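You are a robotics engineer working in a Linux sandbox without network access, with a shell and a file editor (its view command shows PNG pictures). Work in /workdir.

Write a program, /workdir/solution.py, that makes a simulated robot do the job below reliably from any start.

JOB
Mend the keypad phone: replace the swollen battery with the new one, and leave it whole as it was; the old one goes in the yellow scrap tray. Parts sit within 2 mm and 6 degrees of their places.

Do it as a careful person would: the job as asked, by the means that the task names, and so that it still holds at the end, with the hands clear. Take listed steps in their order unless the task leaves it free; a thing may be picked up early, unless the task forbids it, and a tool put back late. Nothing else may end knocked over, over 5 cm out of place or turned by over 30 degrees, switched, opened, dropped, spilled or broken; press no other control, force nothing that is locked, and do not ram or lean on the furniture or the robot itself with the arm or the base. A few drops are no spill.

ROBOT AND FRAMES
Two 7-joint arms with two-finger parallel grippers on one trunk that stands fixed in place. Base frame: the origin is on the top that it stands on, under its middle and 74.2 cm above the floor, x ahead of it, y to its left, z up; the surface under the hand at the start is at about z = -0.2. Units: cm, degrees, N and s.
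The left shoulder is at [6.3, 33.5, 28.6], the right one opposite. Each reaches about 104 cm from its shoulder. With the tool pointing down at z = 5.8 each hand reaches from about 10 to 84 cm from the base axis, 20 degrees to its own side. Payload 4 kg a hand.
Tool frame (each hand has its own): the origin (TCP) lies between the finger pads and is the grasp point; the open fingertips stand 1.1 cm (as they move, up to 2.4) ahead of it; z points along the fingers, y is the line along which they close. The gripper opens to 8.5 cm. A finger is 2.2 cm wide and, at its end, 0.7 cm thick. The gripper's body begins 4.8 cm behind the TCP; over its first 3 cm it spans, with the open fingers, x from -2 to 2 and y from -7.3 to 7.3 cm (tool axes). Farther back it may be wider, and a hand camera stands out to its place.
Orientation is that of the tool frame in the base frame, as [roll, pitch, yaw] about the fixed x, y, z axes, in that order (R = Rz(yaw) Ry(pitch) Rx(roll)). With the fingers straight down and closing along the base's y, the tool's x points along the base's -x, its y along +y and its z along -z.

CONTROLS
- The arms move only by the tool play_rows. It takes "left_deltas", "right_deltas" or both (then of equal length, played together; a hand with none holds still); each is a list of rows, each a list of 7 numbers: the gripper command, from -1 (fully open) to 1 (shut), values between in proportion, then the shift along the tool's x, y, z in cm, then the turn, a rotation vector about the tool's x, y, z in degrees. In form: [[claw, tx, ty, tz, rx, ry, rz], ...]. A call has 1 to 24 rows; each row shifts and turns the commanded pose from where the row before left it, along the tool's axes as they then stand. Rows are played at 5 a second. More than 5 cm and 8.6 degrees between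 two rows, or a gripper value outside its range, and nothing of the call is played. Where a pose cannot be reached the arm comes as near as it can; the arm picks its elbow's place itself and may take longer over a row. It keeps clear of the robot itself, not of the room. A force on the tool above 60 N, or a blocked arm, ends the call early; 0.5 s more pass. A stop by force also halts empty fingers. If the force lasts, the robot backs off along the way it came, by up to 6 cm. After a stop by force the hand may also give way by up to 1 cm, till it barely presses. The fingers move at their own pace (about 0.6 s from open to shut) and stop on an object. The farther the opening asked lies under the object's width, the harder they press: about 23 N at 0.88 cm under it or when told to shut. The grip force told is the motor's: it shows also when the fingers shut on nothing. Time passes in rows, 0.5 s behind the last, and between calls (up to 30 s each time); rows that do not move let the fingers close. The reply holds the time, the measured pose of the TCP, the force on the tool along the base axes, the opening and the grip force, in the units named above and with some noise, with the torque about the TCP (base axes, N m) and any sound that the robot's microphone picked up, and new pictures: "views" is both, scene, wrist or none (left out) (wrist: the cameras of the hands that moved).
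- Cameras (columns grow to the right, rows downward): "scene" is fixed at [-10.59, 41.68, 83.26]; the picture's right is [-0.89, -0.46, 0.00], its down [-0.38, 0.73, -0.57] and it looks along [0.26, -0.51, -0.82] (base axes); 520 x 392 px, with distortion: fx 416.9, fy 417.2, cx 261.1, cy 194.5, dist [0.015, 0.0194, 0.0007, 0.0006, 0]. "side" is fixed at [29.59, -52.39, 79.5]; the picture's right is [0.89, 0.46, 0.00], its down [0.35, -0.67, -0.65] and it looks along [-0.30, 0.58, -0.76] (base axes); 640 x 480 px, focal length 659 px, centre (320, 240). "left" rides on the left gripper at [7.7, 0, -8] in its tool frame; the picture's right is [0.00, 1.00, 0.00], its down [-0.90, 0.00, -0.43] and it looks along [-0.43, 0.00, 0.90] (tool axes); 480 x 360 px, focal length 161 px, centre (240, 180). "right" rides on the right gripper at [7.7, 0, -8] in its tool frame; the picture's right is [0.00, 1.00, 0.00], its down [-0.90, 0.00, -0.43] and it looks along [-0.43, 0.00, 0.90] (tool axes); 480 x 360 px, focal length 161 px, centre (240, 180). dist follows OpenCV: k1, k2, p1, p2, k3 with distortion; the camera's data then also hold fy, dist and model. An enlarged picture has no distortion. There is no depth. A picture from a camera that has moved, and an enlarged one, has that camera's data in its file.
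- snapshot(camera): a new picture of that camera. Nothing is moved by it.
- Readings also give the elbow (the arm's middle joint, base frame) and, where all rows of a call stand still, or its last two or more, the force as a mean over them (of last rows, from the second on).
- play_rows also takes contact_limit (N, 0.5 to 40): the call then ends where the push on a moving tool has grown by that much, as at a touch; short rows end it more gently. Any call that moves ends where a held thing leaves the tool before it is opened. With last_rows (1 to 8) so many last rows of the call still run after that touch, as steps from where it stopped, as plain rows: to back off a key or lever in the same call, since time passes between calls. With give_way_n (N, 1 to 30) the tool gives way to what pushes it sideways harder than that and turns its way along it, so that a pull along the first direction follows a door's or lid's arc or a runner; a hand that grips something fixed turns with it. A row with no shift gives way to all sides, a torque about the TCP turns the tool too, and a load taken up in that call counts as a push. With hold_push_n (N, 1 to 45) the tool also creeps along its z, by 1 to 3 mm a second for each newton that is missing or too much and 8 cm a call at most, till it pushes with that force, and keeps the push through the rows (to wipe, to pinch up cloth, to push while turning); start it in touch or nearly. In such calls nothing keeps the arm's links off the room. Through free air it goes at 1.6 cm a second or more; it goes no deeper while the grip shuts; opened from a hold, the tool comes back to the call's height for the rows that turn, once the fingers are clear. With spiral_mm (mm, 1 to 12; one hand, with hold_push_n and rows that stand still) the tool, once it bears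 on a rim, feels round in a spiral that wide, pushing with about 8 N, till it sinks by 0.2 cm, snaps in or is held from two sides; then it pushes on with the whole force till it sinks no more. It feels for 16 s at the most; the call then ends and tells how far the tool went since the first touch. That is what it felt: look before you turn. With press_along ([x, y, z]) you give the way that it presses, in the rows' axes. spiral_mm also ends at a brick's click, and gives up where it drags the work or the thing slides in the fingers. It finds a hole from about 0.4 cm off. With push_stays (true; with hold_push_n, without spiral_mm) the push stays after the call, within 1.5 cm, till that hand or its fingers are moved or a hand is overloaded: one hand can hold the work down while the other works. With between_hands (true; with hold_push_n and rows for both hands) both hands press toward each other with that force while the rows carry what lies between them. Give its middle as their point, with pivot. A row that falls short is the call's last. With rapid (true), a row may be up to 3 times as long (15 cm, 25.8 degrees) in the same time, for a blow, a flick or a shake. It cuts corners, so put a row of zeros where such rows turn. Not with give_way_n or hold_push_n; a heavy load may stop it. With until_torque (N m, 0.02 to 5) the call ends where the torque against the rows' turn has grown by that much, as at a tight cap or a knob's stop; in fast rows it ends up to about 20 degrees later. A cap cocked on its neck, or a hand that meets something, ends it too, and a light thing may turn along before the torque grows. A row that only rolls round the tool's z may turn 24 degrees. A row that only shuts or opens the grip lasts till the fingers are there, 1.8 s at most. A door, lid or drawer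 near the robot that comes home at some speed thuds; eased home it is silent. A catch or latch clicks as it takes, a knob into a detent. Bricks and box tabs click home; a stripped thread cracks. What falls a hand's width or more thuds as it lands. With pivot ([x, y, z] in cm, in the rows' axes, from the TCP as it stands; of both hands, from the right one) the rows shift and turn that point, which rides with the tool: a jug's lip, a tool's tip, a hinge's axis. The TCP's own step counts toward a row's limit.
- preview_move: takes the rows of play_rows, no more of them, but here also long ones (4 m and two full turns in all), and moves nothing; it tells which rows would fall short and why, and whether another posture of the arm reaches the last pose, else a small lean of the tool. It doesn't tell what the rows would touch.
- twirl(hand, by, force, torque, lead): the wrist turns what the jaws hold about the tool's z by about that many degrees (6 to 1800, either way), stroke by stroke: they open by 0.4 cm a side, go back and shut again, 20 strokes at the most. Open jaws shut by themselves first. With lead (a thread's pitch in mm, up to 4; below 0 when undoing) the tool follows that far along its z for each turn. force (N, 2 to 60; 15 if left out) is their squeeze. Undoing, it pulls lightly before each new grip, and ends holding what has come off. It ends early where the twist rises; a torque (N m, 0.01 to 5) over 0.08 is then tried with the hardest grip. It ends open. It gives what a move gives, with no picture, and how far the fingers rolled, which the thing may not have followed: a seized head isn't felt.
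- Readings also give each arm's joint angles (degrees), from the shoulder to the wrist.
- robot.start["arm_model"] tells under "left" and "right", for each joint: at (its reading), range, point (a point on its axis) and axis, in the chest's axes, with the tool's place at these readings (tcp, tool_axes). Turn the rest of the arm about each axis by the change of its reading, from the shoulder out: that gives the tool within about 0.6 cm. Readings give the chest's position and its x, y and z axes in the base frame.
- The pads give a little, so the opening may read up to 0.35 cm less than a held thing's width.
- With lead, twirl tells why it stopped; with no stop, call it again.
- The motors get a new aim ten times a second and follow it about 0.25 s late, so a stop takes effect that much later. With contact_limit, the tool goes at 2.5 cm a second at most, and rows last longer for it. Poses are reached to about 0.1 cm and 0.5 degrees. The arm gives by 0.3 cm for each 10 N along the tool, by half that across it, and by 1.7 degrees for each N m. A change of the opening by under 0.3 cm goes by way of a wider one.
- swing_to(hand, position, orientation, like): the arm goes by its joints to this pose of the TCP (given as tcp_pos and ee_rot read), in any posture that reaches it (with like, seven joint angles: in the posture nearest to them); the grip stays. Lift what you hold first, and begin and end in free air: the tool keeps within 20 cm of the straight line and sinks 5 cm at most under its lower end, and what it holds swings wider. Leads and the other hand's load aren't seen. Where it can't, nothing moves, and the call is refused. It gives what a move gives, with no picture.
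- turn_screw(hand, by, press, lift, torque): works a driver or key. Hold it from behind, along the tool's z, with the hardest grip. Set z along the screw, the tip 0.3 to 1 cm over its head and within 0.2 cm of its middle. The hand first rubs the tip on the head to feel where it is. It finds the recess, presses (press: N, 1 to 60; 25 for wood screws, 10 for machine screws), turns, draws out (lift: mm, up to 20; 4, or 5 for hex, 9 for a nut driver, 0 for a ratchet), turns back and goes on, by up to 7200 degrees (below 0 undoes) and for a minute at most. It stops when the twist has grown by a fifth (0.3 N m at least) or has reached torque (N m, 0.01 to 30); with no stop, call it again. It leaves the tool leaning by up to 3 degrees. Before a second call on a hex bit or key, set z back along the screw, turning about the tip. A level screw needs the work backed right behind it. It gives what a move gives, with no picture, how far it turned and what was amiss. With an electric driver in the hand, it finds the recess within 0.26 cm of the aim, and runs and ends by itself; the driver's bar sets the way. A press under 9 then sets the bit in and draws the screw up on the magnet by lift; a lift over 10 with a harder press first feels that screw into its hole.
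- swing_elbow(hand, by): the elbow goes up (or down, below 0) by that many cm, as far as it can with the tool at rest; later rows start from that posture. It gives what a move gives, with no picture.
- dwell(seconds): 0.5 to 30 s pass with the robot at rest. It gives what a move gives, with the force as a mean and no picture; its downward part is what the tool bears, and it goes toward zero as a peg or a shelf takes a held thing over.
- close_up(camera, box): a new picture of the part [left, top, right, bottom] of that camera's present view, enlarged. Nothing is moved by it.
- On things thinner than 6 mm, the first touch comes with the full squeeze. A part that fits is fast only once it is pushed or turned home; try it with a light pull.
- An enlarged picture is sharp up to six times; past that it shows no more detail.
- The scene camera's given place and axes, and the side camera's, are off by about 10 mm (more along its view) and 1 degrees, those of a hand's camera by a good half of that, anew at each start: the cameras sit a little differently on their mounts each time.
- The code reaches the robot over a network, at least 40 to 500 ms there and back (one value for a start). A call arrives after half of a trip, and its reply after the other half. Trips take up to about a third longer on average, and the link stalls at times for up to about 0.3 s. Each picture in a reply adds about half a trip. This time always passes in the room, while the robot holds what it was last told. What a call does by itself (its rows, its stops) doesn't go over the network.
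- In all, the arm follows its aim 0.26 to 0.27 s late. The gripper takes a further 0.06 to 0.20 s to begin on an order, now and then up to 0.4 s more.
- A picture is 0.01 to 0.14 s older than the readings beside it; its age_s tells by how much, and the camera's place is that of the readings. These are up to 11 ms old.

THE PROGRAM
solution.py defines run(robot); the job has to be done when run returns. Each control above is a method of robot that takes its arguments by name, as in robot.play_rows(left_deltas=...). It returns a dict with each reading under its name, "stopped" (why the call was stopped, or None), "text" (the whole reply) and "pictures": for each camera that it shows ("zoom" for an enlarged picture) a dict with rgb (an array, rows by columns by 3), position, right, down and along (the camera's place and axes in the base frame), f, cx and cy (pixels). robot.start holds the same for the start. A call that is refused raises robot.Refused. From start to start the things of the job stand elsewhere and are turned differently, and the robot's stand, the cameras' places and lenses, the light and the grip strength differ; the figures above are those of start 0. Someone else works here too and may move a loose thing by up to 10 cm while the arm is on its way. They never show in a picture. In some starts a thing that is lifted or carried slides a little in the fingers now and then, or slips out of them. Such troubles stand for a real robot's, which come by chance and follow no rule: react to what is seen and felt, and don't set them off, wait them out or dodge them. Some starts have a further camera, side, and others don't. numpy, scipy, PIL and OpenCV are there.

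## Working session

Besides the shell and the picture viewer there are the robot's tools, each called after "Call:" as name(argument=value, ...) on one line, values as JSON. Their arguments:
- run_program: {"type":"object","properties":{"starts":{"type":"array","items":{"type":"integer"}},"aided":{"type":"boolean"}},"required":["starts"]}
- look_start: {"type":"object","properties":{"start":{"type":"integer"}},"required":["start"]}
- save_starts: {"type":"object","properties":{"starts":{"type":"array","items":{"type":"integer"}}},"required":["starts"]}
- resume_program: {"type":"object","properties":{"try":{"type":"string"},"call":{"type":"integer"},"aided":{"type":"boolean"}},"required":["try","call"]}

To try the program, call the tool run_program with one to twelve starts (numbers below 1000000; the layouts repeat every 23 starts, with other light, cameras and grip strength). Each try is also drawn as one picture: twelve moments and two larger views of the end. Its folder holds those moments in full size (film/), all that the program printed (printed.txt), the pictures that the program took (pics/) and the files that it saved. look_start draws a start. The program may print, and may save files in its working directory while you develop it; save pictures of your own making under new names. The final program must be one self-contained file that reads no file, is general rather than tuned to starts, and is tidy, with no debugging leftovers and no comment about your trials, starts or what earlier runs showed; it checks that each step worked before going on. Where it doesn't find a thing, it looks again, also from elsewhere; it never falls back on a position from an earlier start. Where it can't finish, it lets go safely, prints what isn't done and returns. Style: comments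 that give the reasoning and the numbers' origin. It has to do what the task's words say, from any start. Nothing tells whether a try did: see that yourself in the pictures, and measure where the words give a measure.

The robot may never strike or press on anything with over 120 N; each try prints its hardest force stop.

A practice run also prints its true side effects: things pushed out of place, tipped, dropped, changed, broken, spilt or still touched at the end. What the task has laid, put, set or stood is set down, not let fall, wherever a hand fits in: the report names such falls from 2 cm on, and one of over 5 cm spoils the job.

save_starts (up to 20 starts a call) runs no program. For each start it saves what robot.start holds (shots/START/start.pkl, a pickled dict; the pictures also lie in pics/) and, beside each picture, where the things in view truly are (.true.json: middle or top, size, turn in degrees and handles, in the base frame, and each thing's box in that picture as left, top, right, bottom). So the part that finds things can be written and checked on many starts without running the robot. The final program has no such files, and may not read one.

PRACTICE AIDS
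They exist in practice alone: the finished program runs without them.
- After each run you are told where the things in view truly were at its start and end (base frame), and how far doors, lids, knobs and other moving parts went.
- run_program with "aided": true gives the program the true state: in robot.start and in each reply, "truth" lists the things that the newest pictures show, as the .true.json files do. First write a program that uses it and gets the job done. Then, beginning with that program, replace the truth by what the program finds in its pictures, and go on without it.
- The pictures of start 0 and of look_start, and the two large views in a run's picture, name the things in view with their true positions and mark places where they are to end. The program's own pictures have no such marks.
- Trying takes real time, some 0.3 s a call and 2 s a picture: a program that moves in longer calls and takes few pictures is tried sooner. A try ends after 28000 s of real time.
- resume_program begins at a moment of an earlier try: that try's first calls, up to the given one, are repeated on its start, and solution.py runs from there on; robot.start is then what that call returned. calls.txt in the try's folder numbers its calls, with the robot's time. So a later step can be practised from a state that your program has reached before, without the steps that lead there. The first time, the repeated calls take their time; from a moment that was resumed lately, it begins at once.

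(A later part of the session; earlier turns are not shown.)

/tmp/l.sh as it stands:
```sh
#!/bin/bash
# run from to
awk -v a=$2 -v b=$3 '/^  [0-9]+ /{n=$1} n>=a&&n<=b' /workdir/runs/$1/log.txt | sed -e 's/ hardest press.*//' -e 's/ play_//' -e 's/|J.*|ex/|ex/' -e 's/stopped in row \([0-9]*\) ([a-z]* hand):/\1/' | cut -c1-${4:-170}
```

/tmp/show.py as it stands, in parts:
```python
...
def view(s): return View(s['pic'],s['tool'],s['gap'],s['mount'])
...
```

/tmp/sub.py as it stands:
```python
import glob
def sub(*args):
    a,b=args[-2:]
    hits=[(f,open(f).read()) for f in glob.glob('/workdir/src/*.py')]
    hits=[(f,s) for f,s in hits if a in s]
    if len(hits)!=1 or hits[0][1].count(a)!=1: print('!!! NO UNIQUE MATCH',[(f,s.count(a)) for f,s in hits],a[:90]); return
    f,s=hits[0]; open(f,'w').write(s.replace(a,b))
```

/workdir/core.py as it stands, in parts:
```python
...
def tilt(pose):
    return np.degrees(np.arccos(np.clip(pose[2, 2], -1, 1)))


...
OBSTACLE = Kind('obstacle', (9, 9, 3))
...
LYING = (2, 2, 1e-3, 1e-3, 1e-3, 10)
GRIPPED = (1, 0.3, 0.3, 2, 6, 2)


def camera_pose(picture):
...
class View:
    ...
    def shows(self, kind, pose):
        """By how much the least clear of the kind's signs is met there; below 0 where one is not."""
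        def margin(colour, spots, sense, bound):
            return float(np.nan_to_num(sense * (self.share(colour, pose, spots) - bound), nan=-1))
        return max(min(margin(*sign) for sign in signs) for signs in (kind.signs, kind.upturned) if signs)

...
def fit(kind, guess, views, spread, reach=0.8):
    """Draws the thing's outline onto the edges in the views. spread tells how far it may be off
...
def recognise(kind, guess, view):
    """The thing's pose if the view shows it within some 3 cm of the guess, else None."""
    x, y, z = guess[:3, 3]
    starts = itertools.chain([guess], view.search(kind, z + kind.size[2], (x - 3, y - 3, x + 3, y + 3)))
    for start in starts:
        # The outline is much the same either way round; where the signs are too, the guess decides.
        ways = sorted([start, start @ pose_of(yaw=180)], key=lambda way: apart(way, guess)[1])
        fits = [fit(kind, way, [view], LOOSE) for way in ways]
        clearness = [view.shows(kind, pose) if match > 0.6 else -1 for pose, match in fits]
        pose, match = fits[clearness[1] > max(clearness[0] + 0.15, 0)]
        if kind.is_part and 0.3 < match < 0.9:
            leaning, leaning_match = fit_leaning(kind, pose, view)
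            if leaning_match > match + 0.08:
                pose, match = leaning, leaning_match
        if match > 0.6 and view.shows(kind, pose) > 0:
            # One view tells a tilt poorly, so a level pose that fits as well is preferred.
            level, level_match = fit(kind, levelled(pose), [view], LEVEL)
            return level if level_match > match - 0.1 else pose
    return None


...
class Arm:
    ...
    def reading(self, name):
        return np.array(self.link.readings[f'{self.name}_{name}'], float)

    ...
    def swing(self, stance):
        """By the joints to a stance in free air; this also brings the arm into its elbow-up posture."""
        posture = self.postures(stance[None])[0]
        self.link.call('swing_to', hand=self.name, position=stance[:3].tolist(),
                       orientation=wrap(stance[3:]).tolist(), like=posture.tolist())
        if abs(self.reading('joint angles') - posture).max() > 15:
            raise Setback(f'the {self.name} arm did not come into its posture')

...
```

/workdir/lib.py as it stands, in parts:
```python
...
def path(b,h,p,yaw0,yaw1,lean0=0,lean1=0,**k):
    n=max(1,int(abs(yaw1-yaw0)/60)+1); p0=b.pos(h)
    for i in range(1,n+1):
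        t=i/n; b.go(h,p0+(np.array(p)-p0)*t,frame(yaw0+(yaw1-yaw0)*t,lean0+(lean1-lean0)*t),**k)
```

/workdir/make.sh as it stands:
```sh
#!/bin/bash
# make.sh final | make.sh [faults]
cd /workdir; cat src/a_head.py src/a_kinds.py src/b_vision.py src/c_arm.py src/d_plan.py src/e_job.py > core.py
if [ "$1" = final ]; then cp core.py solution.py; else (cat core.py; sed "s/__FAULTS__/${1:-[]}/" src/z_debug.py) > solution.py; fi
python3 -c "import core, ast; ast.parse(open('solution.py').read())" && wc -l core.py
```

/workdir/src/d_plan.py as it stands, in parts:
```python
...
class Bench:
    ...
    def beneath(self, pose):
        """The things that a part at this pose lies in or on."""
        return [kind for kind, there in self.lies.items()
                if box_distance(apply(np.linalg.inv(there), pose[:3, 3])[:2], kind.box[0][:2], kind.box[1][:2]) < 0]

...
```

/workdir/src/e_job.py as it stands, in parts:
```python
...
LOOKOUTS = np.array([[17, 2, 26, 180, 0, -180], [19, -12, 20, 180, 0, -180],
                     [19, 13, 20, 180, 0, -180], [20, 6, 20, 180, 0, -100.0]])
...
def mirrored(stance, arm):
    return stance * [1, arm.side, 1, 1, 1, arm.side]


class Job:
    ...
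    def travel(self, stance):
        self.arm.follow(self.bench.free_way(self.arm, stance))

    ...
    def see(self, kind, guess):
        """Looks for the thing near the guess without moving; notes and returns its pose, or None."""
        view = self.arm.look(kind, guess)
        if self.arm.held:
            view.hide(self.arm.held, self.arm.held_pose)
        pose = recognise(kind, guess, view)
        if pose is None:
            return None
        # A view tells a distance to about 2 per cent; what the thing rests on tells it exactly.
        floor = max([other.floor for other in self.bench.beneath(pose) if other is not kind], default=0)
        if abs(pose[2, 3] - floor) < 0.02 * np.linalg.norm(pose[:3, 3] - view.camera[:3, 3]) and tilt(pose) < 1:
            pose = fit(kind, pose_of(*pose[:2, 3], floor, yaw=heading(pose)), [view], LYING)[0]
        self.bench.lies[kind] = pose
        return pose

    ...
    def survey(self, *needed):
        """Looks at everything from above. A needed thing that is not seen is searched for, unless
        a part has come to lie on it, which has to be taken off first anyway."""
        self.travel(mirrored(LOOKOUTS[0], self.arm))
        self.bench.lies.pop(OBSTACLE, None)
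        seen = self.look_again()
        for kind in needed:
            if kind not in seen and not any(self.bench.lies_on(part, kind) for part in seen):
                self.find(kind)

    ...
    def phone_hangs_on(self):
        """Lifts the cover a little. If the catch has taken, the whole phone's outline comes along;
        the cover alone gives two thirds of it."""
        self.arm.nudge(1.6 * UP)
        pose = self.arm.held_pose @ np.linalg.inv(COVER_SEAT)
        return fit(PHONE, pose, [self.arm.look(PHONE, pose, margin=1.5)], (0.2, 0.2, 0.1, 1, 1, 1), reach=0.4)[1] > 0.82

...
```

```bash
cd /workdir; /tmp/l.sh 038_start76 254 290 150 | grep -v "LOOK\|tray" | head -50; echo; /tmp/l.sh 038_start78 178 190 150 | grep -v "LOOK\|tray\|cover"; echo; /tmp/l.sh 038_start72 171 210 150 | grep "new batt\|PLAN\|open phone"
```

```text
  254 463s r 16.35 -4.24 4.63 | -180.0 -0.2 -113.4 |F 0.0 |g 5.52 0.1 |ex 17 
## the cover slipped out of the fingers
  255 464s r 16.35 -4.24 4.63 | -180.0 -0.2 -113.4 |F 0.0 |g 7.45 0.0 |ex 17 
  256 466s r 16.39 -4.21 10.83 | -180.0 -0.1 -113.4 |F 0.4 |g 7.45 0.2 |ex 16 
  257 469s r 16.94 -2.05 26.13 | -179.9 0.0 179.9 |F -0.1 |g 7.45 0.1 |ex 9 
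    SEE open phone None TRUE (17.0 -4.7 0.0 | tilt 0 yaw -113.0) 
    SEE open phone None TRUE (17.0 -4.7 0.0 | tilt 0 yaw -113.0) 
    SEE open phone None TRUE (17.0 -4.7 0.0 | tilt 0 yaw -113.0) 
    SEE open phone None TRUE (17.0 -4.7 0.0 | tilt 0 yaw -113.0) 
    SEE open phone None TRUE (17.0 -4.7 0.0 | tilt 0 yaw -113.0) 
    SEE cover (15.70 -3.89 1.39 | 0.0 0.0 -114.3) TRUE (15.7 -3.8 0.7 | tilt 13 yaw -115.0) match 0.80 signs [1.]
    FIT cover (15.75 -3.96 0.90 | 0.0 -0.0 -114.1) from (15.70 -3.89 0.90 | 0.0 0.0 -114.3) TRUE (15.7 -3.8 0.7 | tilt 13 yaw -115.0) match 0.72 shows
  266 480s r 20.18 4.03 13.82 | 180.0 -0.1 -179.9 |F 1.3 |g 7.45 0.0 |ex 16 
  268 483s r 19.79 -11.99 13.99 | 179.7 0.0 -180.0 |F 0.4 |g 7.45 0.0 |ex 11 
    FIT cover (15.81 -3.91 1.40 | 12.7 -2.7 -114.7) from (15.75 -3.96 0.90 | 0.0 -0.0 -114.1) TRUE (15.7 -3.8 0.7 | tilt 13 yaw -115.0) match 0.77 sho
    PLAN ('right', '(0.00 0.00 1.60 | 180.0 0.0 90.0)', '(15.81 -3.91 1.40 | 0.0 0.0 -114.7)') 0.0s
  270 484s r 19.79 -11.99 14.01 | 179.8 0.0 -180.0 |F 0.2 |g 8.52 0.1 |ex 11 
  271 489s r 16.18 -4.31 9.22 | -180.0 0.1 -9.0 |F -0.2 |g 8.52 0.0 |ex 6 
  272 490s r 15.84 -3.83 8.86 | -179.9 0.1 -24.5 |F 0.2 |g 8.52 0.0 |ex 5 
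    SEE cover (14.87 -3.96 -0.23 | 0.0 0.0 -116.1) TRUE (15.7 -3.8 0.7 | tilt 13 yaw -115.0) match 0.73 signs [1.]
    FIT cover (15.01 -3.96 -0.00 | 0.0 0.0 -116.6) from (14.87 -3.96 0.00 | 0.0 0.0 -116.1) TRUE (15.7 -3.8 0.7 | tilt 13 yaw -115.0) match 0.72 shows
  274 497s r 19.67 3.56 13.65 | 179.9 0.2 164.4 |F -0.3 |g 8.52 0.1 |ex 16 
  275 498s r 20.07 4.08 13.93 | -179.8 0.0 -180.0 |F -0.3 |g 8.52 0.2 |ex 17 
  277 500s r 19.92 -11.96 13.89 | 179.9 0.1 -180.0 |F -0.7 |g 8.52 0.2 |ex 12 
    FIT cover (15.84 -3.92 1.37 | 14.2 -2.6 -114.8) from (15.01 -3.96 -0.00 | 0.0 0.0 -116.6) TRUE (15.7 -3.8 0.7 | tilt 13 yaw -115.0) match 0.77 sho
    PLAN ('right', '(0.00 0.00 1.60 | 180.0 0.0 90.0)', '(15.84 -3.92 1.37 | 0.0 0.0 -114.8)') 0.0s
  279 506s r 16.26 -4.42 9.29 | 179.9 0.2 -9.4 |F 0.0 |g 8.52 0.0 |ex 8 
  280 507s r 15.91 -3.83 8.81 | 179.9 0.1 -25.1 |F 0.1 |g 8.52 0.1 |ex 6 
    SEE cover (14.86 -3.97 -0.25 | 0.0 0.0 -116.2) TRUE (15.7 -3.8 0.7 | tilt 13 yaw -115.0) match 0.74 signs [1.]
    FIT cover (15.02 -3.97 -0.00 | 0.0 0.0 -116.7) from (14.86 -3.97 0.00 | 0.0 0.0 -116.2) TRUE (15.7 -3.8 0.7 | tilt 13 yaw -115.0) match 0.71 shows
  282 514s r 19.58 3.43 13.69 | 179.9 0.2 164.5 |F 0.3 |g 8.52 0.1 |ex 18 
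  283 515s r 19.86 4.04 14.1 | 179.8 0.3 -179.7 |F 0.2 |g 8.52 0.1 |ex 20 
  285 517s r 19.85 -11.78 13.98 | -179.9 0.1 -179.9 |F 0.0 |g 8.52 0.0 |ex 14 
    FIT cover (15.81 -3.92 1.39 | 13.4 -2.8 -114.8) from (15.02 -3.97 -0.00 | 0.0 0.0 -116.7) TRUE (15.7 -3.8 0.7 | tilt 13 yaw -115.0) match 0.77 sho
    PLAN ('right', '(0.00 0.00 1.60 | 180.0 0.0 90.0)', '(15.81 -3.92 1.39 | 0.0 0.0 -114.8)') 0.1s
  287 523s r 16.19 -4.62 9.14 | 179.7 0.3 -9.2 |F 0.2 |g 8.52 0.0 |ex 9 
  288 524s r 15.89 -4.09 8.83 | 179.8 0.3 -25.2 |F -0.4 |g 8.52 0.1 |ex 8 
    SEE cover (14.82 -3.93 -0.31 | 0.0 0.0 -116.2) TRUE (15.7 -3.8 0.7 | tilt 13 yaw -115.0) match 0.73 signs [1.]
    FIT cover (15.02 -3.93 -0.00 | 0.0 0.0 -116.9) from (14.82 -3.93 0.00 | 0.0 0.0 -116.2) TRUE (15.7 -3.8 0.7 | tilt 13 yaw -115.0) match 0.71 shows
  290 531s r 19.69 3.42 13.6 | -180.0 0.2 164.7 |F -0.1 |g 8.52 0.0 |ex 20 

  178 343s l 15.58 -7.81 4.8 | -179.7 0.4 -113.6 |F 0.4 |g 4.32 0.0 |ex 10 
## the new battery slipped out of the fingers
  179 344s l 15.58 -7.81 4.8 | -179.7 0.4 -113.6 |F -0.5 |g 6.21 0.1 |ex 10 
  180 346s l 15.52 -7.93 10.78 | -179.7 0.3 -113.6 |F 1.0 |g 6.27 0.0 |ex 9 
  181 349s l 17.15 2.06 26.26 | -179.7 -0.4 179.8 |F -0.8 |g 6.2 0.0 |ex 8 
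    SEE new battery (15.40 -7.65 1.62 | 0.0 -0.0 -113.3) TRUE (15.5 -8.0 0.9 | tilt 6 yaw -114.0) match 1.00 signs [0.98 0.98 0.   0.  ]
    SEE open phone (16.26 -4.91 1.32 | -6.0 -5.5 -115.0) TRUE (16.8 -5.1 0.0 | tilt 0 yaw -114.0) match 0.90 signs [0.96 0.3 ]
    SEE new battery (15.39 -7.65 1.62 | 0.0 -0.0 -113.3) TRUE (15.5 -8.0 0.9 | tilt 6 yaw -114.0) match 1.00 signs [0.98 0.99 0.   0.  ]
    PLAN None 0.0s
  187 357s l 20.06 -15.7 13.86 | 179.6 0.3 180.0 |F -0.1 |g 6.23 0.1 |ex 14 
  189 359s l 19.89 0.44 13.87 | -179.8 -0.1 180.0 |F -0.5 |g 6.21 0.0 |ex 13 
    FIT new battery (15.53 -7.91 1.02 | 3.7 -4.3 -114.0) from (15.39 -7.65 1.62 | 0.0 -0.0 -113.3) TRUE (15.5 -8.0 0.9 | tilt 6 yaw -114.0) match 0.94
    PLAN None 0.4s
    PLAN_DRAG None 5.5s
## no hand has room to move the new battery

## the new battery slipped out of the fingers
  176 LOOK #61 new battery
    SEE new battery (15.05 -7.54 1.48 | 0.0 -0.0 -115.4) TRUE (15.2 -7.7 0.9 | tilt 6 yaw -117.0) match 1.00 signs [0.98 1.   0.   0.  ]
    FIT new battery (15.15 -7.72 0.90 | 0.0 -0.0 -115.1) from (15.05 -7.54 0.90 | 0.0 0.0 -115.4) TRUE (15.2 -7.7 0.9 | tilt 6 yaw -117.0) match 0.96 
  177 LOOK #62 open phone
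    SEE open phone (15.99 -4.81 1.39 | -6.2 -5.1 -116.6) TRUE (16.5 -4.9 0.0 | tilt 0 yaw -116.0) match 0.90 signs [0.96 0.27]
  179 LOOK #64 new battery
    SEE new battery (15.03 -7.53 1.56 | 0.0 -0.0 -115.5) TRUE (15.2 -7.7 0.9 | tilt 6 yaw -117.0) match 1.00 signs [0.98 1.   0.   0.  ]
    FIT new battery (15.13 -7.74 0.90 | 0.0 -0.0 -115.5) from (15.03 -7.53 0.90 | 0.0 0.0 -115.5) TRUE (15.2 -7.7 0.9 | tilt 6 yaw -117.0) match 0.90 
    PLAN None 0.0s
  181 LOOK #65 new battery
  183 LOOK #66 new battery
    FIT new battery (15.09 -7.67 1.14 | 1.5 -4.2 -116.5) from (15.13 -7.74 0.90 | 0.0 -0.0 -115.5) TRUE (15.2 -7.7 0.9 | tilt 6 yaw -117.0) match 0.96
    PLAN None 0.4s
    PLAN_DRAG None 4.6s
## no hand has room to move the new battery
  186 LOOK #68 new battery
    SEE new battery (14.99 -7.54 1.52 | 0.0 -0.0 -115.6) TRUE (15.2 -7.7 0.9 | tilt 6 yaw -117.0) match 1.00 signs [0.98 1.   0.   0.  ]
    FIT new battery (15.10 -7.73 0.90 | 0.0 -0.0 -115.3) from (14.99 -7.54 0.90 | 0.0 0.0 -115.6) TRUE (15.2 -7.7 0.9 | tilt 6 yaw -117.0) match 0.96 
  187 LOOK #69 open phone
    SEE open phone (15.94 -4.80 1.42 | -6.5 -5.4 -116.7) TRUE (16.5 -4.9 0.0 | tilt 0 yaw -116.0) match 0.90 signs [0.96 0.29]
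  189 LOOK #71 new battery
    SEE new battery (15.00 -7.55 1.51 | 0.0 -0.0 -115.5) TRUE (15.2 -7.7 0.9 | tilt 6 yaw -117.0) match 1.00 signs [0.98 1.   0.   0.  ]
    FIT new battery (15.11 -7.72 0.90 | 0.0 -0.0 -115.2) from (15.00 -7.55 0.90 | 0.0 0.0 -115.5) TRUE (15.2 -7.7 0.9 | tilt 6 yaw -117.0) match 0.99 
    PLAN None 0.0s
  191 LOOK #72 new battery
  193 LOOK #73 new battery
    FIT new battery (15.08 -7.67 1.14 | 0.9 -5.7 -116.7) from (15.11 -7.72 0.90 | 0.0 -0.0 -115.2) TRUE (15.2 -7.7 0.9 | tilt 6 yaw -117.0) match 0.90
    PLAN None 0.4s
    PLAN_DRAG None 4.6s
## no hand has room to move the new battery
  196 LOOK #75 new battery
    SEE new battery (15.01 -7.55 1.54 | 0.0 -0.0 -115.6) TRUE (15.2 -7.7 0.9 | tilt 6 yaw -117.0) match 1.00 signs [0.98 1.   0.   0.  ]
    FIT new battery (15.13 -7.75 0.90 | 0.0 -0.0 -114.9) from (15.01 -7.55 0.90 | 0.0 0.0 -115.6) TRUE (15.2 -7.7 0.9 | tilt 6 yaw -117.0) match 0.96 
  197 LOOK #76 open phone
    SEE open phone (16.36 -4.80 0.44 | -0.0 -0.0 -115.3) TRUE (16.5 -4.9 0.0 | tilt 0 yaw -116.0) match 0.82 signs [0.96 0.27]
    FIT open phone (16.49 -4.83 0.00 | 0.0 -0.0 -115.5) from (16.36 -4.80 0.00 | 0.0 0.0 -115.3) TRUE (16.5 -4.9 0.0 | tilt 0 yaw -116.0) match 0.87 s
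  199 LOOK #78 new battery
    SEE new battery (15.01 -7.55 1.54 | 0.0 -0.0 -115.5) TRUE (15.2 -7.7 0.9 | tilt 6 yaw -117.0) match 1.00 signs [0.98 1.   0.   0.  ]
    FIT new battery (15.11 -7.75 0.90 | 0.0 -0.0 -115.4) from (15.01 -7.55 0.90 | 0.0 0.0 -115.5) TRUE (15.2 -7.7 0.9 | tilt 6 yaw -117.0) match 0.95 
    PLAN ('left', '(0.00 0.00 2.48 | 180.0 0.0 0.0)', '(15.87 -6.13 0.90 | 0.0 -0.0 -115.5)') 0.1s
    PLAN ('left', '(0.00 0.00 2.48 | 180.0 0.0 0.0)', '(15.87 -6.13 0.90 | 0.0 -0.0 -115.5)') 0.1s
  202 LOOK #79 new battery
    SEE new battery (15.08 -7.60 0.99 | -0.0 -0.0 -116.6) TRUE (15.2 -7.7 0.9 | tilt 6 yaw -117.0) match 1.00 signs [0.98 1.   0.   0.01]
    FIT new battery (15.10 -7.56 0.90 | -0.0 -0.0 -116.5) from (15.08 -7.60 0.90 | 0.0 0.0 -116.6) TRUE (15.2 -7.7 0.9 | tilt 6 yaw -117.0) match 1.00
```

```bash
cd /workdir; grep -E "^  (88|122|257|274|283|290|313|316|430|600|650) " runs/038_start76/log.txt | cut -c1-190; grep -hE "^  [0-9]+ .* (1[67]\.[0-9]+) -?[12]\.[0-9]+ 2[56]\.[0-9]+ " runs/038_start7[279]/log.txt | sed 's/.*|J//' | awk '{print $3}' | tr '\n' ' '
```

```text
  88 170s r play_ 15.82 5.92 3.36 | 179.6 0.4 -114.0 |F -0.2 |g 4.59 22.8 |J 63 38 -17 114 22 29 149 |ex 18 
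  122 LOOK #41 scrap tray
  257 469s r play_ 16.94 -2.05 26.13 | -179.9 0.0 179.9 |F -0.1 |g 7.45 0.1 |J 53 6 -19 108 2 65 106 |ex 9 
  274 497s r play_ 19.67 3.56 13.65 | 179.9 0.2 164.4 |F -0.3 |g 8.52 0.1 |J 55 25 -19 111 11 45 83 |ex 16 
  283 515s r play_ 19.86 4.04 14.1 | 179.8 0.3 -179.7 |F 0.2 |g 8.52 0.1 |J 45 28 -33 109 20 47 90 |ex 20 
  290 531s r play_ 19.69 3.42 13.6 | -180.0 0.2 164.7 |F -0.1 |g 8.52 0.0 |J 43 28 -36 111 23 47 72 |ex 20 
  313 LOOK #118 cover
  316 LOOK #119 scrap tray
  430 LOOK #171 scrap tray
  600 1208s r play_ 16.92 -1.91 26.01 | -180.0 0.3 -179.9 |F 0.5 |g 8.52 0.0 |J 10 34 -92 107 35 77 67 |ex 28 
  650 LOOK #272 cover
-6 -6 -6 -5 -5 -5 -5 -5 -6 -6 -7 -7 -13 -13 -13 -13 -12 -11 -11 -24 -24 -4 -4 -8 -10 -11 -11 -10 -5 -5 -20 -4 -4 1 1 -9 -9 -7 -7 -7 0 0 0 0 0 -7 -7 -9 -9 -21 -18 -18 -18 -18 -14 -14 -14 -18 -18 -18 -6 -6 -8 -8 -9 -9 -9 -6 -6 -17 -7 -7 -8 -6 -6 -6 -6 -6 -1 -1 -1 -1 -1 -5 -5 -9 -9 -20 -18 -18 -18 -18 -13 -13 -13 -4 -4 -7 -7 -6 -6 -1 -1 -12 -6 -6 -20 -5 -5 
```

```bash
cd /workdir; cat > /tmp/e6.py <<'EOF'
import sys; sys.path.insert(0,'/tmp')
from sub import sub
sub('''    x, y, z = guess[:3, 3]
    starts =''','''    if kind.is_part and tilt(guess) > 4:
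        # Edges against a thing of the same colour are lost, so one view may mislead about a part
        # that leans. It is enough if it bears out what is known.
        pose, match = fit(kind, guess, [view], STEADY, reach=0.3)
        if match > 0.7 and view.shows(kind, pose) > 0:
            return pose
    x, y, z = guess[:3, 3]
    starts =''')
sub('''GRIPPED = (1, 0.3, 0.3, 2, 6, 2)
''','''GRIPPED = (1, 0.3, 0.3, 2, 6, 2)
STEADY = (0.2, 0.2, 0.1, 1, 1, 1)
''')
sub("(0.2, 0.2, 0.1, 1, 1, 1), reach=0.4)[1] > 0.82","STEADY, reach=0.4)[1] > 0.82")
sub('''        floor = max([other.floor for other in self.bench.beneath(pose) if other is not kind], default=0)
        if abs(pose[2, 3] - floor) < 0.02 * np.linalg.norm(pose[:3, 3] - view.camera[:3, 3]) and tilt(pose) < 1:
''','''        # Phone and tray always rest on the mat.
        floor = max([other.floor for other in self.bench.beneath(pose) if other is not kind and kind.is_part], default=0)
        rests = abs(pose[2, 3] - floor) < 0.02 * np.linalg.norm(pose[:3, 3] - view.camera[:3, 3]) and tilt(pose) < 1
        if rests or self.arm.calibrated and not kind.is_part:
''')
sub('''        self.travel(mirrored(LOOKOUTS[0], self.arm))
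        self.bench.lies.pop(OBSTACLE, None)
''','''        self.travel(mirrored(LOOKOUTS[0], self.arm))
        if abs(self.arm.reading('joint angles')[2]) > 20:    # over many moves the elbow drifts toward the wall
            self.arm.swing(mirrored(LOOKOUTS[0], self.arm))
        self.bench.lies.pop(OBSTACLE, None)
''')
EOF
python3 /tmp/e6.py; ./make.sh "[[('cover',2,0.5,1.0),('cover',3,0.0,1.0)],[('swollen battery',1,0.1,0.8)],[('new battery',1,0.5,1.0),('new battery',2,0.0,1.0)],[('phone',1,0.2,1),('phone',2,0.2,1)]]"
```

```text
1512 core.py
```

Call:
run_program(starts=[76,78,80,81,82,83], aided=true)

```text
start 76: the program ran to its end; ended at 621 s after 358 calls; force stops 0; side effects: none; picture: runs/039_start76/film.png
truly, at the start (base frame, cm): red keypad phone middle [10.9, -0.5, 0.9], turned -81.0 degrees; new battery middle [12.5, -17.0, 1.5], turned -90.0 degrees; battery cover middle [11.1, -2.1, 1.3], turned -81.0 degrees; scrap top [2.7, 14.1, 0.4], turned -81.0 degrees; leaflet middle [33.8, 2.7, 13.1], turned -93.0 degrees; enamel mug middle [37.0, -31.0, 3.8], turned -125.0 degrees
truly, at the end (base frame, cm): red keypad phone middle [11.0, -0.4, 0.9], turned -82.0 degrees; new battery middle [11.2, -1.9, 1.2], turned -82.0 degrees; battery cover middle [11.2, -2.0, 1.3], turned -81.0 degrees; swollen battery middle [2.8, 14.1, 0.7], turned -161.0 degrees; scrap top [2.7, 14.1, 0.4], turned -81.0 degrees; enamel mug middle [37.0, -31.0, 3.8], turned -125.0 degrees; bench supply middle [12.9, -51.5, 6.6], turned -90.0 degrees; sticky notes middle [35.0, 48.0, 0.3], turned -73.0 degrees; leaflet middle [33.8, 2.7, 13.1], turned -93.0 degrees; back shell middle [4.2, 57.5, 1.4], turned -90.0 degrees; yellow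 scrap tray middle [2.7, 14.1, 1.5], turned -81.0 degrees; red plug middle [-5.5, -47.0, 0.3], turned 0.0 degrees
39 INJECT phone 1 0.79 (15.63 -3.69 0.90 | 0.0 0.0 -108.4)
40 the phone slipped out of the fingers
134 INJECT swollen battery 1 0.63 (15.11 14.12 1.69 | 0.4 0.1 -131.9)
135 the swollen battery slipped out of the fingers
186 INJECT new battery 1 0.69 (14.19 -11.21 2.38 | 0.3 0.2 -105.8)
187 the new battery slipped out of the fingers
202 the new battery did not lie flat
273 INJECT cover 2 0.66 (16.47 -3.28 2.31 | 0.0 0.1 -114.6)
274 the cover slipped out of the fingers
cpu 86 looks 116 elbow 28

start 78: the program ran to its end; ended at 652 s after 351 calls; force stops 0; side effects: none; picture: runs/039_start78/film.png
truly, at the start (base frame, cm): red keypad phone middle [13.0, -3.4, 0.9], turned -127.0 degrees; new battery middle [12.5, -17.0, 1.5], turned -90.0 degrees; battery cover middle [12.0, -4.7, 1.3], turned -127.0 degrees; scrap top [8.6, 13.8, 0.4], turned -86.0 degrees; leaflet middle [32.7, -0.2, 13.1], turned -91.0 degrees; enamel mug middle [37.0, -31.0, 3.8], turned -125.0 degrees; bench supply middle [12.9, -51.5, 6.6], turned -90.0 degrees
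truly, at the end (base frame, cm): red keypad phone middle [13.0, -3.3, 0.9], turned -127.0 degrees; new battery middle [12.0, -4.5, 1.2], turned -127.0 degrees; battery cover middle [12.0, -4.6, 1.3], turned -127.0 degrees; swollen battery middle [8.6, 13.9, 0.7], turned -122.0 degrees; scrap top [8.6, 13.8, 0.4], turned -86.0 degrees; enamel mug middle [37.0, -31.0, 3.8], turned -125.0 degrees; bench supply middle [12.9, -51.5, 6.6], turned -90.0 degrees; sticky notes middle [35.0, 48.0, 0.3], turned -73.0 degrees; yellow scrap tray middle [8.6, 13.8, 1.5], turned -86.0 degrees; leaflet middle [33.0, -0.2, 13.1], turned -91.0 degrees; back shell middle [4.2, 57.5, 1.4], turned -90.0 degrees; red plug middle [-5.5, -47.0, 0.3], turned 0.0 degrees
39 INJECT phone 1 0.46 (14.27 -3.74 0.99 | 0.0 -0.3 -123.5)
40 the phone slipped out of the fingers
136 INJECT swollen battery 1 0.37 (16.87 2.14 2.21 | 0.1 0.3 -126.9)
137 the swollen battery slipped out of the fingers
191 INJECT new battery 1 0.92 (14.76 -9.34 2.37 | 0.1 0.1 -111.7)
192 the new battery slipped out of the fingers
209 the left arm was stopped: stopped in row 2 (left hand): the held thing left the tool; the commanded pose is now the measured one
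262 INJECT cover 2 0.96 (15.06 -7.46 2.29 | -0.1 -0.4 -115.6)
263 the cover slipped out of the fingers
cpu 80 looks 107 elbow 28

start 80: the program ran to its end; ended at 612 s after 309 calls; force stops 0; side effects: none; picture: runs/039_start80/film.png
truly, at the start (base frame, cm): red keypad phone middle [14.9, -1.2, 0.9], turned -100.0 degrees; new battery middle [12.5, -17.0, 1.5], turned -90.0 degrees; battery cover middle [14.7, -2.8, 1.3], turned -100.0 degrees; scrap top [10.1, 14.7, 0.4], turned -100.0 degrees; enamel mug middle [37.0, -31.0, 3.8], turned -125.0 degrees; leaflet middle [34.4, 0.8, 13.1], turned -89.0 degrees; bench supply middle [12.9, -51.5, 6.6], turned -90.0 degrees; yellow scrap tray middle [10.1, 14.7, 1.5], turned -100.0 degrees
truly, at the end (base frame, cm): red keypad phone middle [17.0, -5.4, 0.9], turned -113.0 degrees; new battery middle [16.4, -6.8, 1.2], turned -113.0 degrees; battery cover middle [1.2, 22.4, 0.4], turned -113.0 degrees; swollen battery middle [10.0, 14.7, 0.7], turned -136.0 degrees; scrap top [10.1, 14.7, 0.4], turned -100.0 degrees; enamel mug middle [37.0, -31.0, 3.8], turned -125.0 degrees; bench supply middle [12.9, -51.5, 6.6], turned -90.0 degrees; sticky notes middle [35.0, 48.0, 0.3], turned -73.0 degrees; yellow scrap tray middle [10.1, 14.7, 1.5], turned -100.0 degrees; leaflet middle [34.4, 0.8, 13.1], turned -89.0 degrees; back shell middle [4.2, 57.5, 1.4], turned -90.0 degrees; red plug middle [-5.5, -47.0, 0.3], turned 0.0 degrees
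40 INJECT phone 1 0.27 (15.37 -1.94 0.67 | -0.1 -0.1 -103.2)
41 the phone slipped out of the fingers
134 the swollen battery slipped out of the fingers
155 the swollen battery slipped out of the fingers
211 INJECT new battery 2 0.19 (15.59 -7.90 2.21 | 0.1 -0.5 -114.7)
212 the new battery slipped out of the fingers
266 INJECT cover 3 0.99 (16.56 -6.66 2.10 | -0.3 -0.2 -113.6)
267 the cover slipped out of the fingers
301 the right arm fell short of its aim
302 the right arm fell short of its aim
303 the right arm fell short of its aim
304 the right arm fell short of its aim
305 the right arm fell short of its aim
306 the right arm fell short of its aim
307 the right arm fell short of its aim
307 Giving up (GiveUp('8 attempts failed')). Not done: put the cover on; put the phone back; clear the hands away
cpu 92 looks 100 elbow 28

start 81: the program ran to its end; ended at 680 s after 368 calls; force stops 0; side effects: none; picture: runs/039_start81/film.png
truly, at the start (base frame, cm): red keypad phone middle [11.1, -4.3, 0.9], turned -106.0 degrees; new battery middle [12.5, -17.0, 1.5], turned -90.0 degrees; battery cover middle [10.7, -5.8, 1.3], turned -106.0 degrees; scrap top [8.7, 14.6, 0.4], turned -91.0 degrees; leaflet middle [34.8, 0.2, 13.1], turned -90.0 degrees; enamel mug middle [37.0, -31.0, 3.8], turned -125.0 degrees; bench supply middle [12.9, -51.5, 6.6], turned -90.0 degrees; yellow scrap tray middle [8.7, 14.6, 1.5], turned -91.0 degrees
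truly, at the end (base frame, cm): red keypad phone middle [11.1, -4.2, 0.9], turned -106.0 degrees; new battery middle [10.6, -5.7, 1.2], turned -107.0 degrees; battery cover middle [10.6, -5.8, 1.3], turned -106.0 degrees; swollen battery middle [8.7, 14.8, 0.7], turned -161.0 degrees; scrap top [8.7, 14.6, 0.4], turned -91.0 degrees; enamel mug middle [37.0, -31.0, 3.8], turned -125.0 degrees; bench supply middle [12.9, -51.5, 6.6], turned -90.0 degrees; sticky notes middle [35.0, 48.0, 0.3], turned -73.0 degrees; yellow scrap tray middle [8.7, 14.6, 1.5], turned -91.0 degrees; leaflet middle [34.8, 0.2, 13.1], turned -90.0 degrees; back shell middle [4.2, 57.5, 1.4], turned -90.0 degrees; red plug middle [-5.5, -47.0, 0.3], turned 0.0 degrees
119 INJECT swollen battery 1 0.47 (16.34 5.15 2.62 | 0.4 -0.2 -132.4)
120 the swollen battery slipped out of the fingers
176 INJECT new battery 1 0.80 (14.19 -9.57 2.28 | -0.2 -0.1 -111.2)
177 the new battery slipped out of the fingers
191 the new battery did not lie flat
260 INJECT cover 2 0.87 (15.52 -6.60 2.31 | 0.0 0.1 -116.9)
261 the cover slipped out of the fingers
344 INJECT phone 2 0.65 (13.05 -4.50 1.68 | -0.1 -0.3 -110.9)
345 the phone slipped out of the fingers
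cpu 135 looks 122 elbow 28

start 82: the program ran to its end; ended at 588 s after 325 calls; force stops 0; side effects: none; picture: runs/039_start82/film.png
truly, at the start (base frame, cm): red keypad phone middle [13.5, -1.7, 0.9], turned -113.0 degrees; new battery middle [12.5, -17.0, 1.5], turned -90.0 degrees; battery cover middle [12.9, -3.2, 1.3], turned -113.0 degrees; scrap top [9.2, 14.7, 0.4], turned -67.0 degrees; leaflet middle [33.7, -0.5, 13.1], turned -92.0 degrees; enamel mug middle [37.0, -31.0, 3.8], turned -125.0 degrees; bench supply middle [12.9, -51.5, 6.6], turned -90.0 degrees; yellow scrap tray middle [9.2, 14.7, 1.5], turned -67.0 degrees
truly, at the end (base frame, cm): red keypad phone middle [13.4, -1.7, 0.9], turned -113.0 degrees; new battery middle [12.9, -3.1, 1.2], turned -112.0 degrees; battery cover middle [12.8, -3.2, 1.3], turned -113.0 degrees; swollen battery middle [9.1, 14.8, 0.7], turned -170.0 degrees; scrap top [9.2, 14.7, 0.4], turned -67.0 degrees; enamel mug middle [37.0, -31.0, 3.8], turned -125.0 degrees; bench supply middle [12.9, -51.5, 6.6], turned -90.0 degrees; sticky notes middle [35.0, 48.0, 0.3], turned -73.0 degrees; yellow scrap tray middle [9.2, 14.7, 1.5], turned -67.0 degrees; leaflet middle [33.7, -0.5, 13.1], turned -92.0 degrees; back shell middle [4.2, 57.5, 1.4], turned -90.0 degrees; red plug middle [-5.5, -47.0, 0.3], turned 0.0 degrees
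117 INJECT swollen battery 1 0.44 (16.89 3.68 2.31 | -0.1 -0.0 -128.9)
118 the swollen battery slipped out of the fingers
172 INJECT new battery 2 0.96 (15.66 -5.94 2.24 | -0.1 0.2 -115.5)
173 the new battery slipped out of the fingers
222 INJECT cover 2 0.64 (17.09 0.24 2.25 | 0.0 0.0 -115.9)
223 the cover slipped out of the fingers
298 INJECT phone 2 0.78 (13.90 -2.39 0.66 | -0.3 0.0 -113.8)
299 the phone slipped out of the fingers
cpu 73 looks 96 elbow 28

start 83: the program ran to its end; ended at 708 s after 333 calls; force stops 0; side effects: none; picture: runs/039_start83/film.png
truly, at the start (base frame, cm): red keypad phone middle [10.1, -1.5, 0.9], turned -95.0 degrees; new battery middle [12.5, -17.0, 1.5], turned -90.0 degrees; battery cover middle [10.0, -3.1, 1.3], turned -95.0 degrees; scrap top [3.9, 17.9, 0.4], turned -83.0 degrees; enamel mug middle [37.0, -31.0, 3.8], turned -125.0 degrees; leaflet middle [33.1, 3.6, 13.1], turned -90.0 degrees; bench supply middle [12.9, -51.5, 6.6], turned -90.0 degrees
truly, at the end (base frame, cm): red keypad phone middle [10.0, -1.3, 0.9], turned -96.0 degrees; new battery middle [9.9, -2.8, 1.2], turned -96.0 degrees; battery cover middle [9.8, -2.9, 1.3], turned -96.0 degrees; swollen battery middle [3.8, 18.2, 0.7], turned -174.0 degrees; scrap top [3.9, 17.9, 0.4], turned -83.0 degrees; enamel mug middle [37.0, -31.0, 3.8], turned -125.0 degrees; bench supply middle [12.9, -51.5, 6.6], turned -90.0 degrees; sticky notes middle [35.0, 48.0, 0.3], turned -73.0 degrees; leaflet middle [33.1, 3.6, 13.1], turned -90.0 degrees; yellow scrap tray middle [3.9, 17.9, 1.5], turned -83.0 degrees; back shell middle [4.2, 57.5, 1.4], turned -90.0 degrees; red plug middle [-5.5, -47.0, 0.3], turned 0.0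 degrees
115 INJECT swollen battery 1 0.72 (9.66 12.73 3.43 | -0.1 -0.4 -139.1)
116 the swollen battery slipped out of the fingers
169 INJECT new battery 2 0.87 (15.80 -5.66 2.26 | -0.2 -0.1 -116.1)
170 the new battery slipped out of the fingers
224 INJECT cover 3 0.77 (15.34 -6.85 2.40 | 0.3 0.1 -115.2)
225 the cover slipped out of the fingers
309 INJECT phone 2 0.23 (15.27 -4.21 0.63 | -0.2 0.2 -112.2)
310 the phone slipped out of the fingers
cpu 79 looks 102 elbow 28
```

```bash
cd /workdir; /tmp/l.sh 039_start80 267 303 190 | grep -v "LOOK\|tray\|new batt" ; echo; grep -E "^  30[012] " runs/039_start80/log.txt | cut -c1-400; echo; /tmp/l.sh 039_start78 200 222 150 | grep -v "LOOK\|tray\|cover"; grep -n "SPARE_PLACE" runs/039_start80/log.txt
```

```text
  267 513s r 16.29 -6.81 4.6 | -180.0 -0.2 -113.5 |F 0.6 |g 5.52 0.0 |ex 17 
## the cover slipped out of the fingers
  268 514s r 16.29 -6.81 4.6 | -180.0 -0.2 -113.5 |F 0.8 |g 7.4 0.1 |ex 17 
  269 516s r 16.22 -6.87 10.77 | -180.0 -0.1 -113.5 |F 0.3 |g 7.4 0.1 |ex 16 
  270 519s r 16.89 -1.87 26.05 | -180.0 0.1 179.9 |F -0.4 |g 7.4 0.1 |ex 9 
  271 521s r swing 16.96 -1.99 25.97 | 180.0 0.1 -179.9 |F 0.3 |g 7.4 0.0 |ex 8 
    SEE open phone None TRUE (17.0 -5.4 0.0 | tilt 0 yaw -113.0) 
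    SEE open phone None TRUE (17.0 -5.4 0.0 | tilt 0 yaw -113.0) 
    SEE open phone None TRUE (17.0 -5.4 0.0 | tilt 0 yaw -113.0) 
    SEE open phone None TRUE (17.0 -5.4 0.0 | tilt 0 yaw -113.0) 
    SEE open phone None TRUE (17.0 -5.4 0.0 | tilt 0 yaw -113.0) 
    SEE cover (16.29 -6.76 1.61 | 0.0 -0.0 -113.5) TRUE (16.3 -6.9 1.0 | tilt 0 yaw -114.0) match 0.79 signs [1.]
  280 537s r 19.91 1.19 13.97 | -179.9 0.0 -179.9 |F 0.5 |g 7.4 0.0 |ex 12 
  282 539s r 20.08 -14.76 14.04 | 179.6 0.1 179.7 |F -0.4 |g 7.4 0.0 |ex 8 
    FIT cover (16.46 -7.03 1.01 | 2.4 1.2 -113.4) from (16.29 -6.76 1.61 | 0.0 -0.0 -113.5) TRUE (16.3 -6.9 1.0 | tilt 0 yaw -114.0) match 0.71 shows 0.25
    PLAN ('right', '(0.00 0.00 2.37 | 180.0 0.0 0.0)', '(16.46 -7.03 1.01 | 0.0 0.0 -113.4)') 0.1s
  284 541s r 20.01 -14.73 14.05 | 179.9 0.1 179.7 |F 0.5 |g 5.72 0.1 |ex 9 
  285 543s r 16.43 -7.03 9.22 | 179.8 -0.2 -113.3 |F 0.6 |g 5.72 0.0 |ex 15 
    SEE cover (16.43 -7.03 1.02 | 0.0 0.0 -113.5) TRUE (16.3 -6.9 1.0 | tilt 0 yaw -114.0) match 0.82 signs [1.]
    FIT cover (16.44 -7.00 0.90 | 0.0 0.0 -113.5) from (16.43 -7.03 0.90 | 0.0 0.0 -113.5) TRUE (16.3 -6.9 1.0 | tilt 0 yaw -114.0) match 0.82 shows 0.25
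  287 548s r 16.54 -7.0 4.67 | -180.0 0.2 -113.4 |F 0.2 |g 5.72 0.1 |ex 17 
  288 551s r 16.34 -6.93 3.31 | -180.0 0.2 -113.5 |F 0.8 |g 5.72 0.0 |ex 17 
  289 552s r 16.34 -6.92 3.32 | -180.0 0.2 -113.5 |F 0.5 |g 4.61 30.8 |ex 17 
    SPARE_PLACE (1.25 22.25 0.00 | 0.0 0.0 -113.5) 11.7s
  290 566s r 16.33 -7.1 4.7 | 179.8 -0.1 -113.6 |F -0.1 |g 4.61 30.3 |ex 17 
  291 576s r 11.13 13.07 6.03 | -179.9 0.3 -113.5 |F 0.3 |g 4.61 30.6 |ex 15 
  292 582s r 1.01 22.4 5.03 | -179.9 0.3 -113.5 |F -0.4 |g 4.61 31.0 |ex 9 
  293 586s r 1.2 22.35 3.45 | -179.9 0.3 -113.5 |F -0.3 |g 4.61 31.0 |ex 9 
  294 587s r 1.16 22.37 3.09 | -179.9 0.3 -113.6 |F -0.7 |g 4.61 30.7 |ex 9 
  295 588s r 1.18 22.38 2.86 | -179.9 0.3 -113.6 |F 0.3 |g 4.61 30.4 |ex 9 
  296 590s r 1.13 22.24 2.51 | -179.9 0.3 -113.6 |F 0.5 |g 4.61 30.3 |ex 9 
  297 591s r 1.13 22.28 2.31 | -179.9 0.3 -113.5 |F 0.5 |g 4.61 30.7 |ex 9 
  298 592s r 1.16 22.34 2.31 | -179.9 0.3 -113.5 |F 0.8 |g 4.61 30.1 |ex 9 3 touch
    LOWER -0.09999030949425158 0.1s
  299 594s r 1.17 22.35 2.3 | 179.8 -0.1 -113.5 |F -0.4 |g 5.52 0.1 |ex 9 
  300 596s r 1.11 22.23 8.34 | 179.7 -0.1 -113.6 |F 0.3 |g 5.52 0.1 |ex 10 
  301 597s r 1.1 22.3 15.72 | 179.8 -0.1 -113.6 |F -0.3 |g 5.52 0.1 |ex 10  right hand out of reach, approached as far as the arm can: row 3 (row 3: the arm would meet the other arm; short b
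## the right arm fell short of its aim
  302 598s r 1.09 22.3 15.67 | 179.8 -0.1 -113.5 |F -0.8 |g 5.52 0.0 |ex 9  right hand out of reach, approached as far as the arm can: row 1 (row 1: the arm would meet the other arm; short b
## the right arm fell short of its aim
  303 599s r 1.09 22.3 15.68 | 179.8 -0.1 -113.5 |F 0.2 |g 5.52 0.1 |ex 9  right hand out of reach, approached as far as the arm can: row 1 (row 1: the arm would meet the other arm; short by
## the right arm fell short of its aim

  300 596s r play_ 1.11 22.23 8.34 | 179.7 -0.1 -113.6 |F 0.3 |g 5.52 0.1 |J 83 47 -21 80 18 55 137 |ex 10 
  301 597s r play_ 1.1 22.3 15.72 | 179.8 -0.1 -113.6 |F -0.3 |g 5.52 0.1 |J 83 42 -21 75 15 65 140 |ex 10  right hand out of reach, approached as far as the arm can: row 3 (row 3: the arm would meet the other arm; short by 1.5 cm and 0.0 degrees)
  302 598s r play_ 1.09 22.3 15.67 | 179.8 -0.1 -113.5 |F -0.8 |g 5.52 0.0 |J 83 42 -21 75 15 65 140 |ex 9  right hand out of reach, approached as far as the arm can: row 1 (row 1: the arm would meet the other arm; short by 2.5 cm and 0.0 degrees)

    SEE new battery (14.61 -9.36 1.32 | 0.0 0.0 -111.1) TRUE (14.7 -9.6 1.3 | tilt 0 yaw -111.0) match 1.00 signs [0.98 1.   0.   0.  ]
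    FIT new battery (14.71 -9.53 0.90 | 0.0 -0.0 -111.1) from (14.61 -9.36 0.90 | 0.0 0.0 -111.1) TRUE (14.7 -9.6 1.3 | tilt 0 yaw -111.0) match 0.84 
    PLAN ('left', '(0.00 0.00 2.48 | 180.0 0.0 0.0)', '(16.03 -6.03 0.90 | 0.0 -0.0 -114.7)') 0.0s
    PLAN ('left', '(0.00 0.00 2.48 | 180.0 0.0 0.0)', '(16.03 -6.03 0.90 | 0.0 -0.0 -114.7)') 0.0s
  201 378s l 17.05 1.91 25.75 | 180.0 -0.1 179.9 |F -0.2 |g 4.54 0.1 |ex 8 
  202 381s l 14.55 -9.61 9.46 | 179.8 0.0 -111.0 |F -0.1 |g 4.54 0.0 |ex 9 
    SEE new battery (14.69 -9.60 1.53 | -0.0 0.0 -111.1) TRUE (14.7 -9.6 1.3 | tilt 0 yaw -111.0) match 1.00 signs [0.99 1.   0.   0.01]
  204 384s l 14.82 -9.59 5.31 | -179.7 -0.2 -111.1 |F -0.2 |g 4.54 0.0 |ex 10 
  205 385s l 14.83 -9.55 5.19 | 179.9 0.4 -111.0 |F -0.2 |g 4.54 0.0 |ex 10 
  206 386s l 14.7 -9.58 5.21 | 179.9 -0.1 -111.1 |F -0.6 |g 4.54 0.1 |ex 10 
  207 388s l 14.84 -9.56 4.01 | -179.9 -0.1 -111.4 |F 0.6 |g 4.54 0.0 |ex 10 
  208 389s l 14.68 -9.52 4.01 | -179.9 -0.1 -111.4 |F -0.7 |g 4.54 0.0 |ex 10 
  209 391s l 14.7 -9.63 4.25 | -179.7 -0.2 -111.3 |F 0.6 |g 2.16 0.1 |ex 10 2 the held thing left the tool
## the left arm was stopped: 2 the held thing left the tool; the commanded pose is now the measured one
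  210 393s l 14.7 -9.61 4.23 | -179.7 -0.1 -111.3 |F -0.9 |g 4.13 0.1 |ex 10 
  211 394s l 14.72 -9.58 10.3 | -179.6 -0.2 -111.3 |F -0.7 |g 4.13 0.0 |ex 9 
  212 397s l 17.07 1.99 26.1 | -179.9 -0.2 179.9 |F -0.8 |g 4.13 0.1 |ex 8 
    SEE new battery (15.05 -9.58 1.33 | 0.0 0.0 -110.3) TRUE (15.2 -9.8 1.3 | tilt 0 yaw -110.0) match 1.00 signs [0.98 1.   0.   0.  ]
    FIT new battery (15.15 -9.75 0.90 | 0.0 -0.0 -110.2) from (15.05 -9.58 0.90 | 0.0 0.0 -110.3) TRUE (15.2 -9.8 1.3 | tilt 0 yaw -110.0) match 0.83 
    SEE open phone (16.59 -4.68 0.21 | 0.0 0.0 -114.6) TRUE (16.7 -4.9 0.0 | tilt 0 yaw -114.0) match 0.75 signs [0.96 0.3 ]
    FIT open phone (16.64 -4.70 0.00 | 0.0 0.0 -114.8) from (16.59 -4.68 0.00 | 0.0 0.0 -114.6) TRUE (16.7 -4.9 0.0 | tilt 0 yaw -114.0) match 0.79 sh
    SEE new battery (15.05 -9.57 1.33 | 0.0 0.0 -110.4) TRUE (15.2 -9.8 1.3 | tilt 0 yaw -110.0) match 1.00 signs [0.98 1.   0.   0.  ]
    FIT new battery (15.16 -9.74 0.90 | 0.0 -0.0 -110.2) from (15.05 -9.57 0.90 | 0.0 0.0 -110.4) TRUE (15.2 -9.8 1.3 | tilt 0 yaw -110.0) match 0.80 
    PLAN ('left', '(0.00 0.00 2.48 | 180.0 0.0 0.0)', '(16.04 -6.02 0.90 | 0.0 0.0 -114.8)') 0.0s
    PLAN ('left', '(0.00 0.00 2.48 | 180.0 0.0 0.0)', '(16.04 -6.02 0.90 | 0.0 0.0 -114.8)') 0.0s
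  218 402s l 17.06 1.97 26.09 | -179.9 -0.2 -179.9 |F 0.1 |g 4.51 0.0 |ex 8 
  219 405s l 15.12 -9.84 9.12 | 179.9 0.4 -110.2 |F 0.4 |g 4.51 0.0 |ex 10 
    SEE new battery (15.12 -9.82 1.53 | -0.0 0.0 -110.2) TRUE (15.2 -9.8 1.3 | tilt 0 yaw -110.0) match 1.00 signs [0.99 1.   0.   0.  ]
  221 408s l 15.03 -9.66 5.23 | -179.8 -0.2 -110.3 |F 0.0 |g 4.51 0.0 |ex 10 
  222 409s l 15.1 -9.81 5.19 | -179.8 -0.2 -110.4 |F 0.0 |g 4.51 0.1 |ex 10 
157:    SPARE_PLACE (0.25 18.25 0.00 | 0.0 0.0 -86.2) 11.8s
484:    SPARE_PLACE (1.25 22.25 0.00 | 0.0 0.0 -113.5) 11.7s
```

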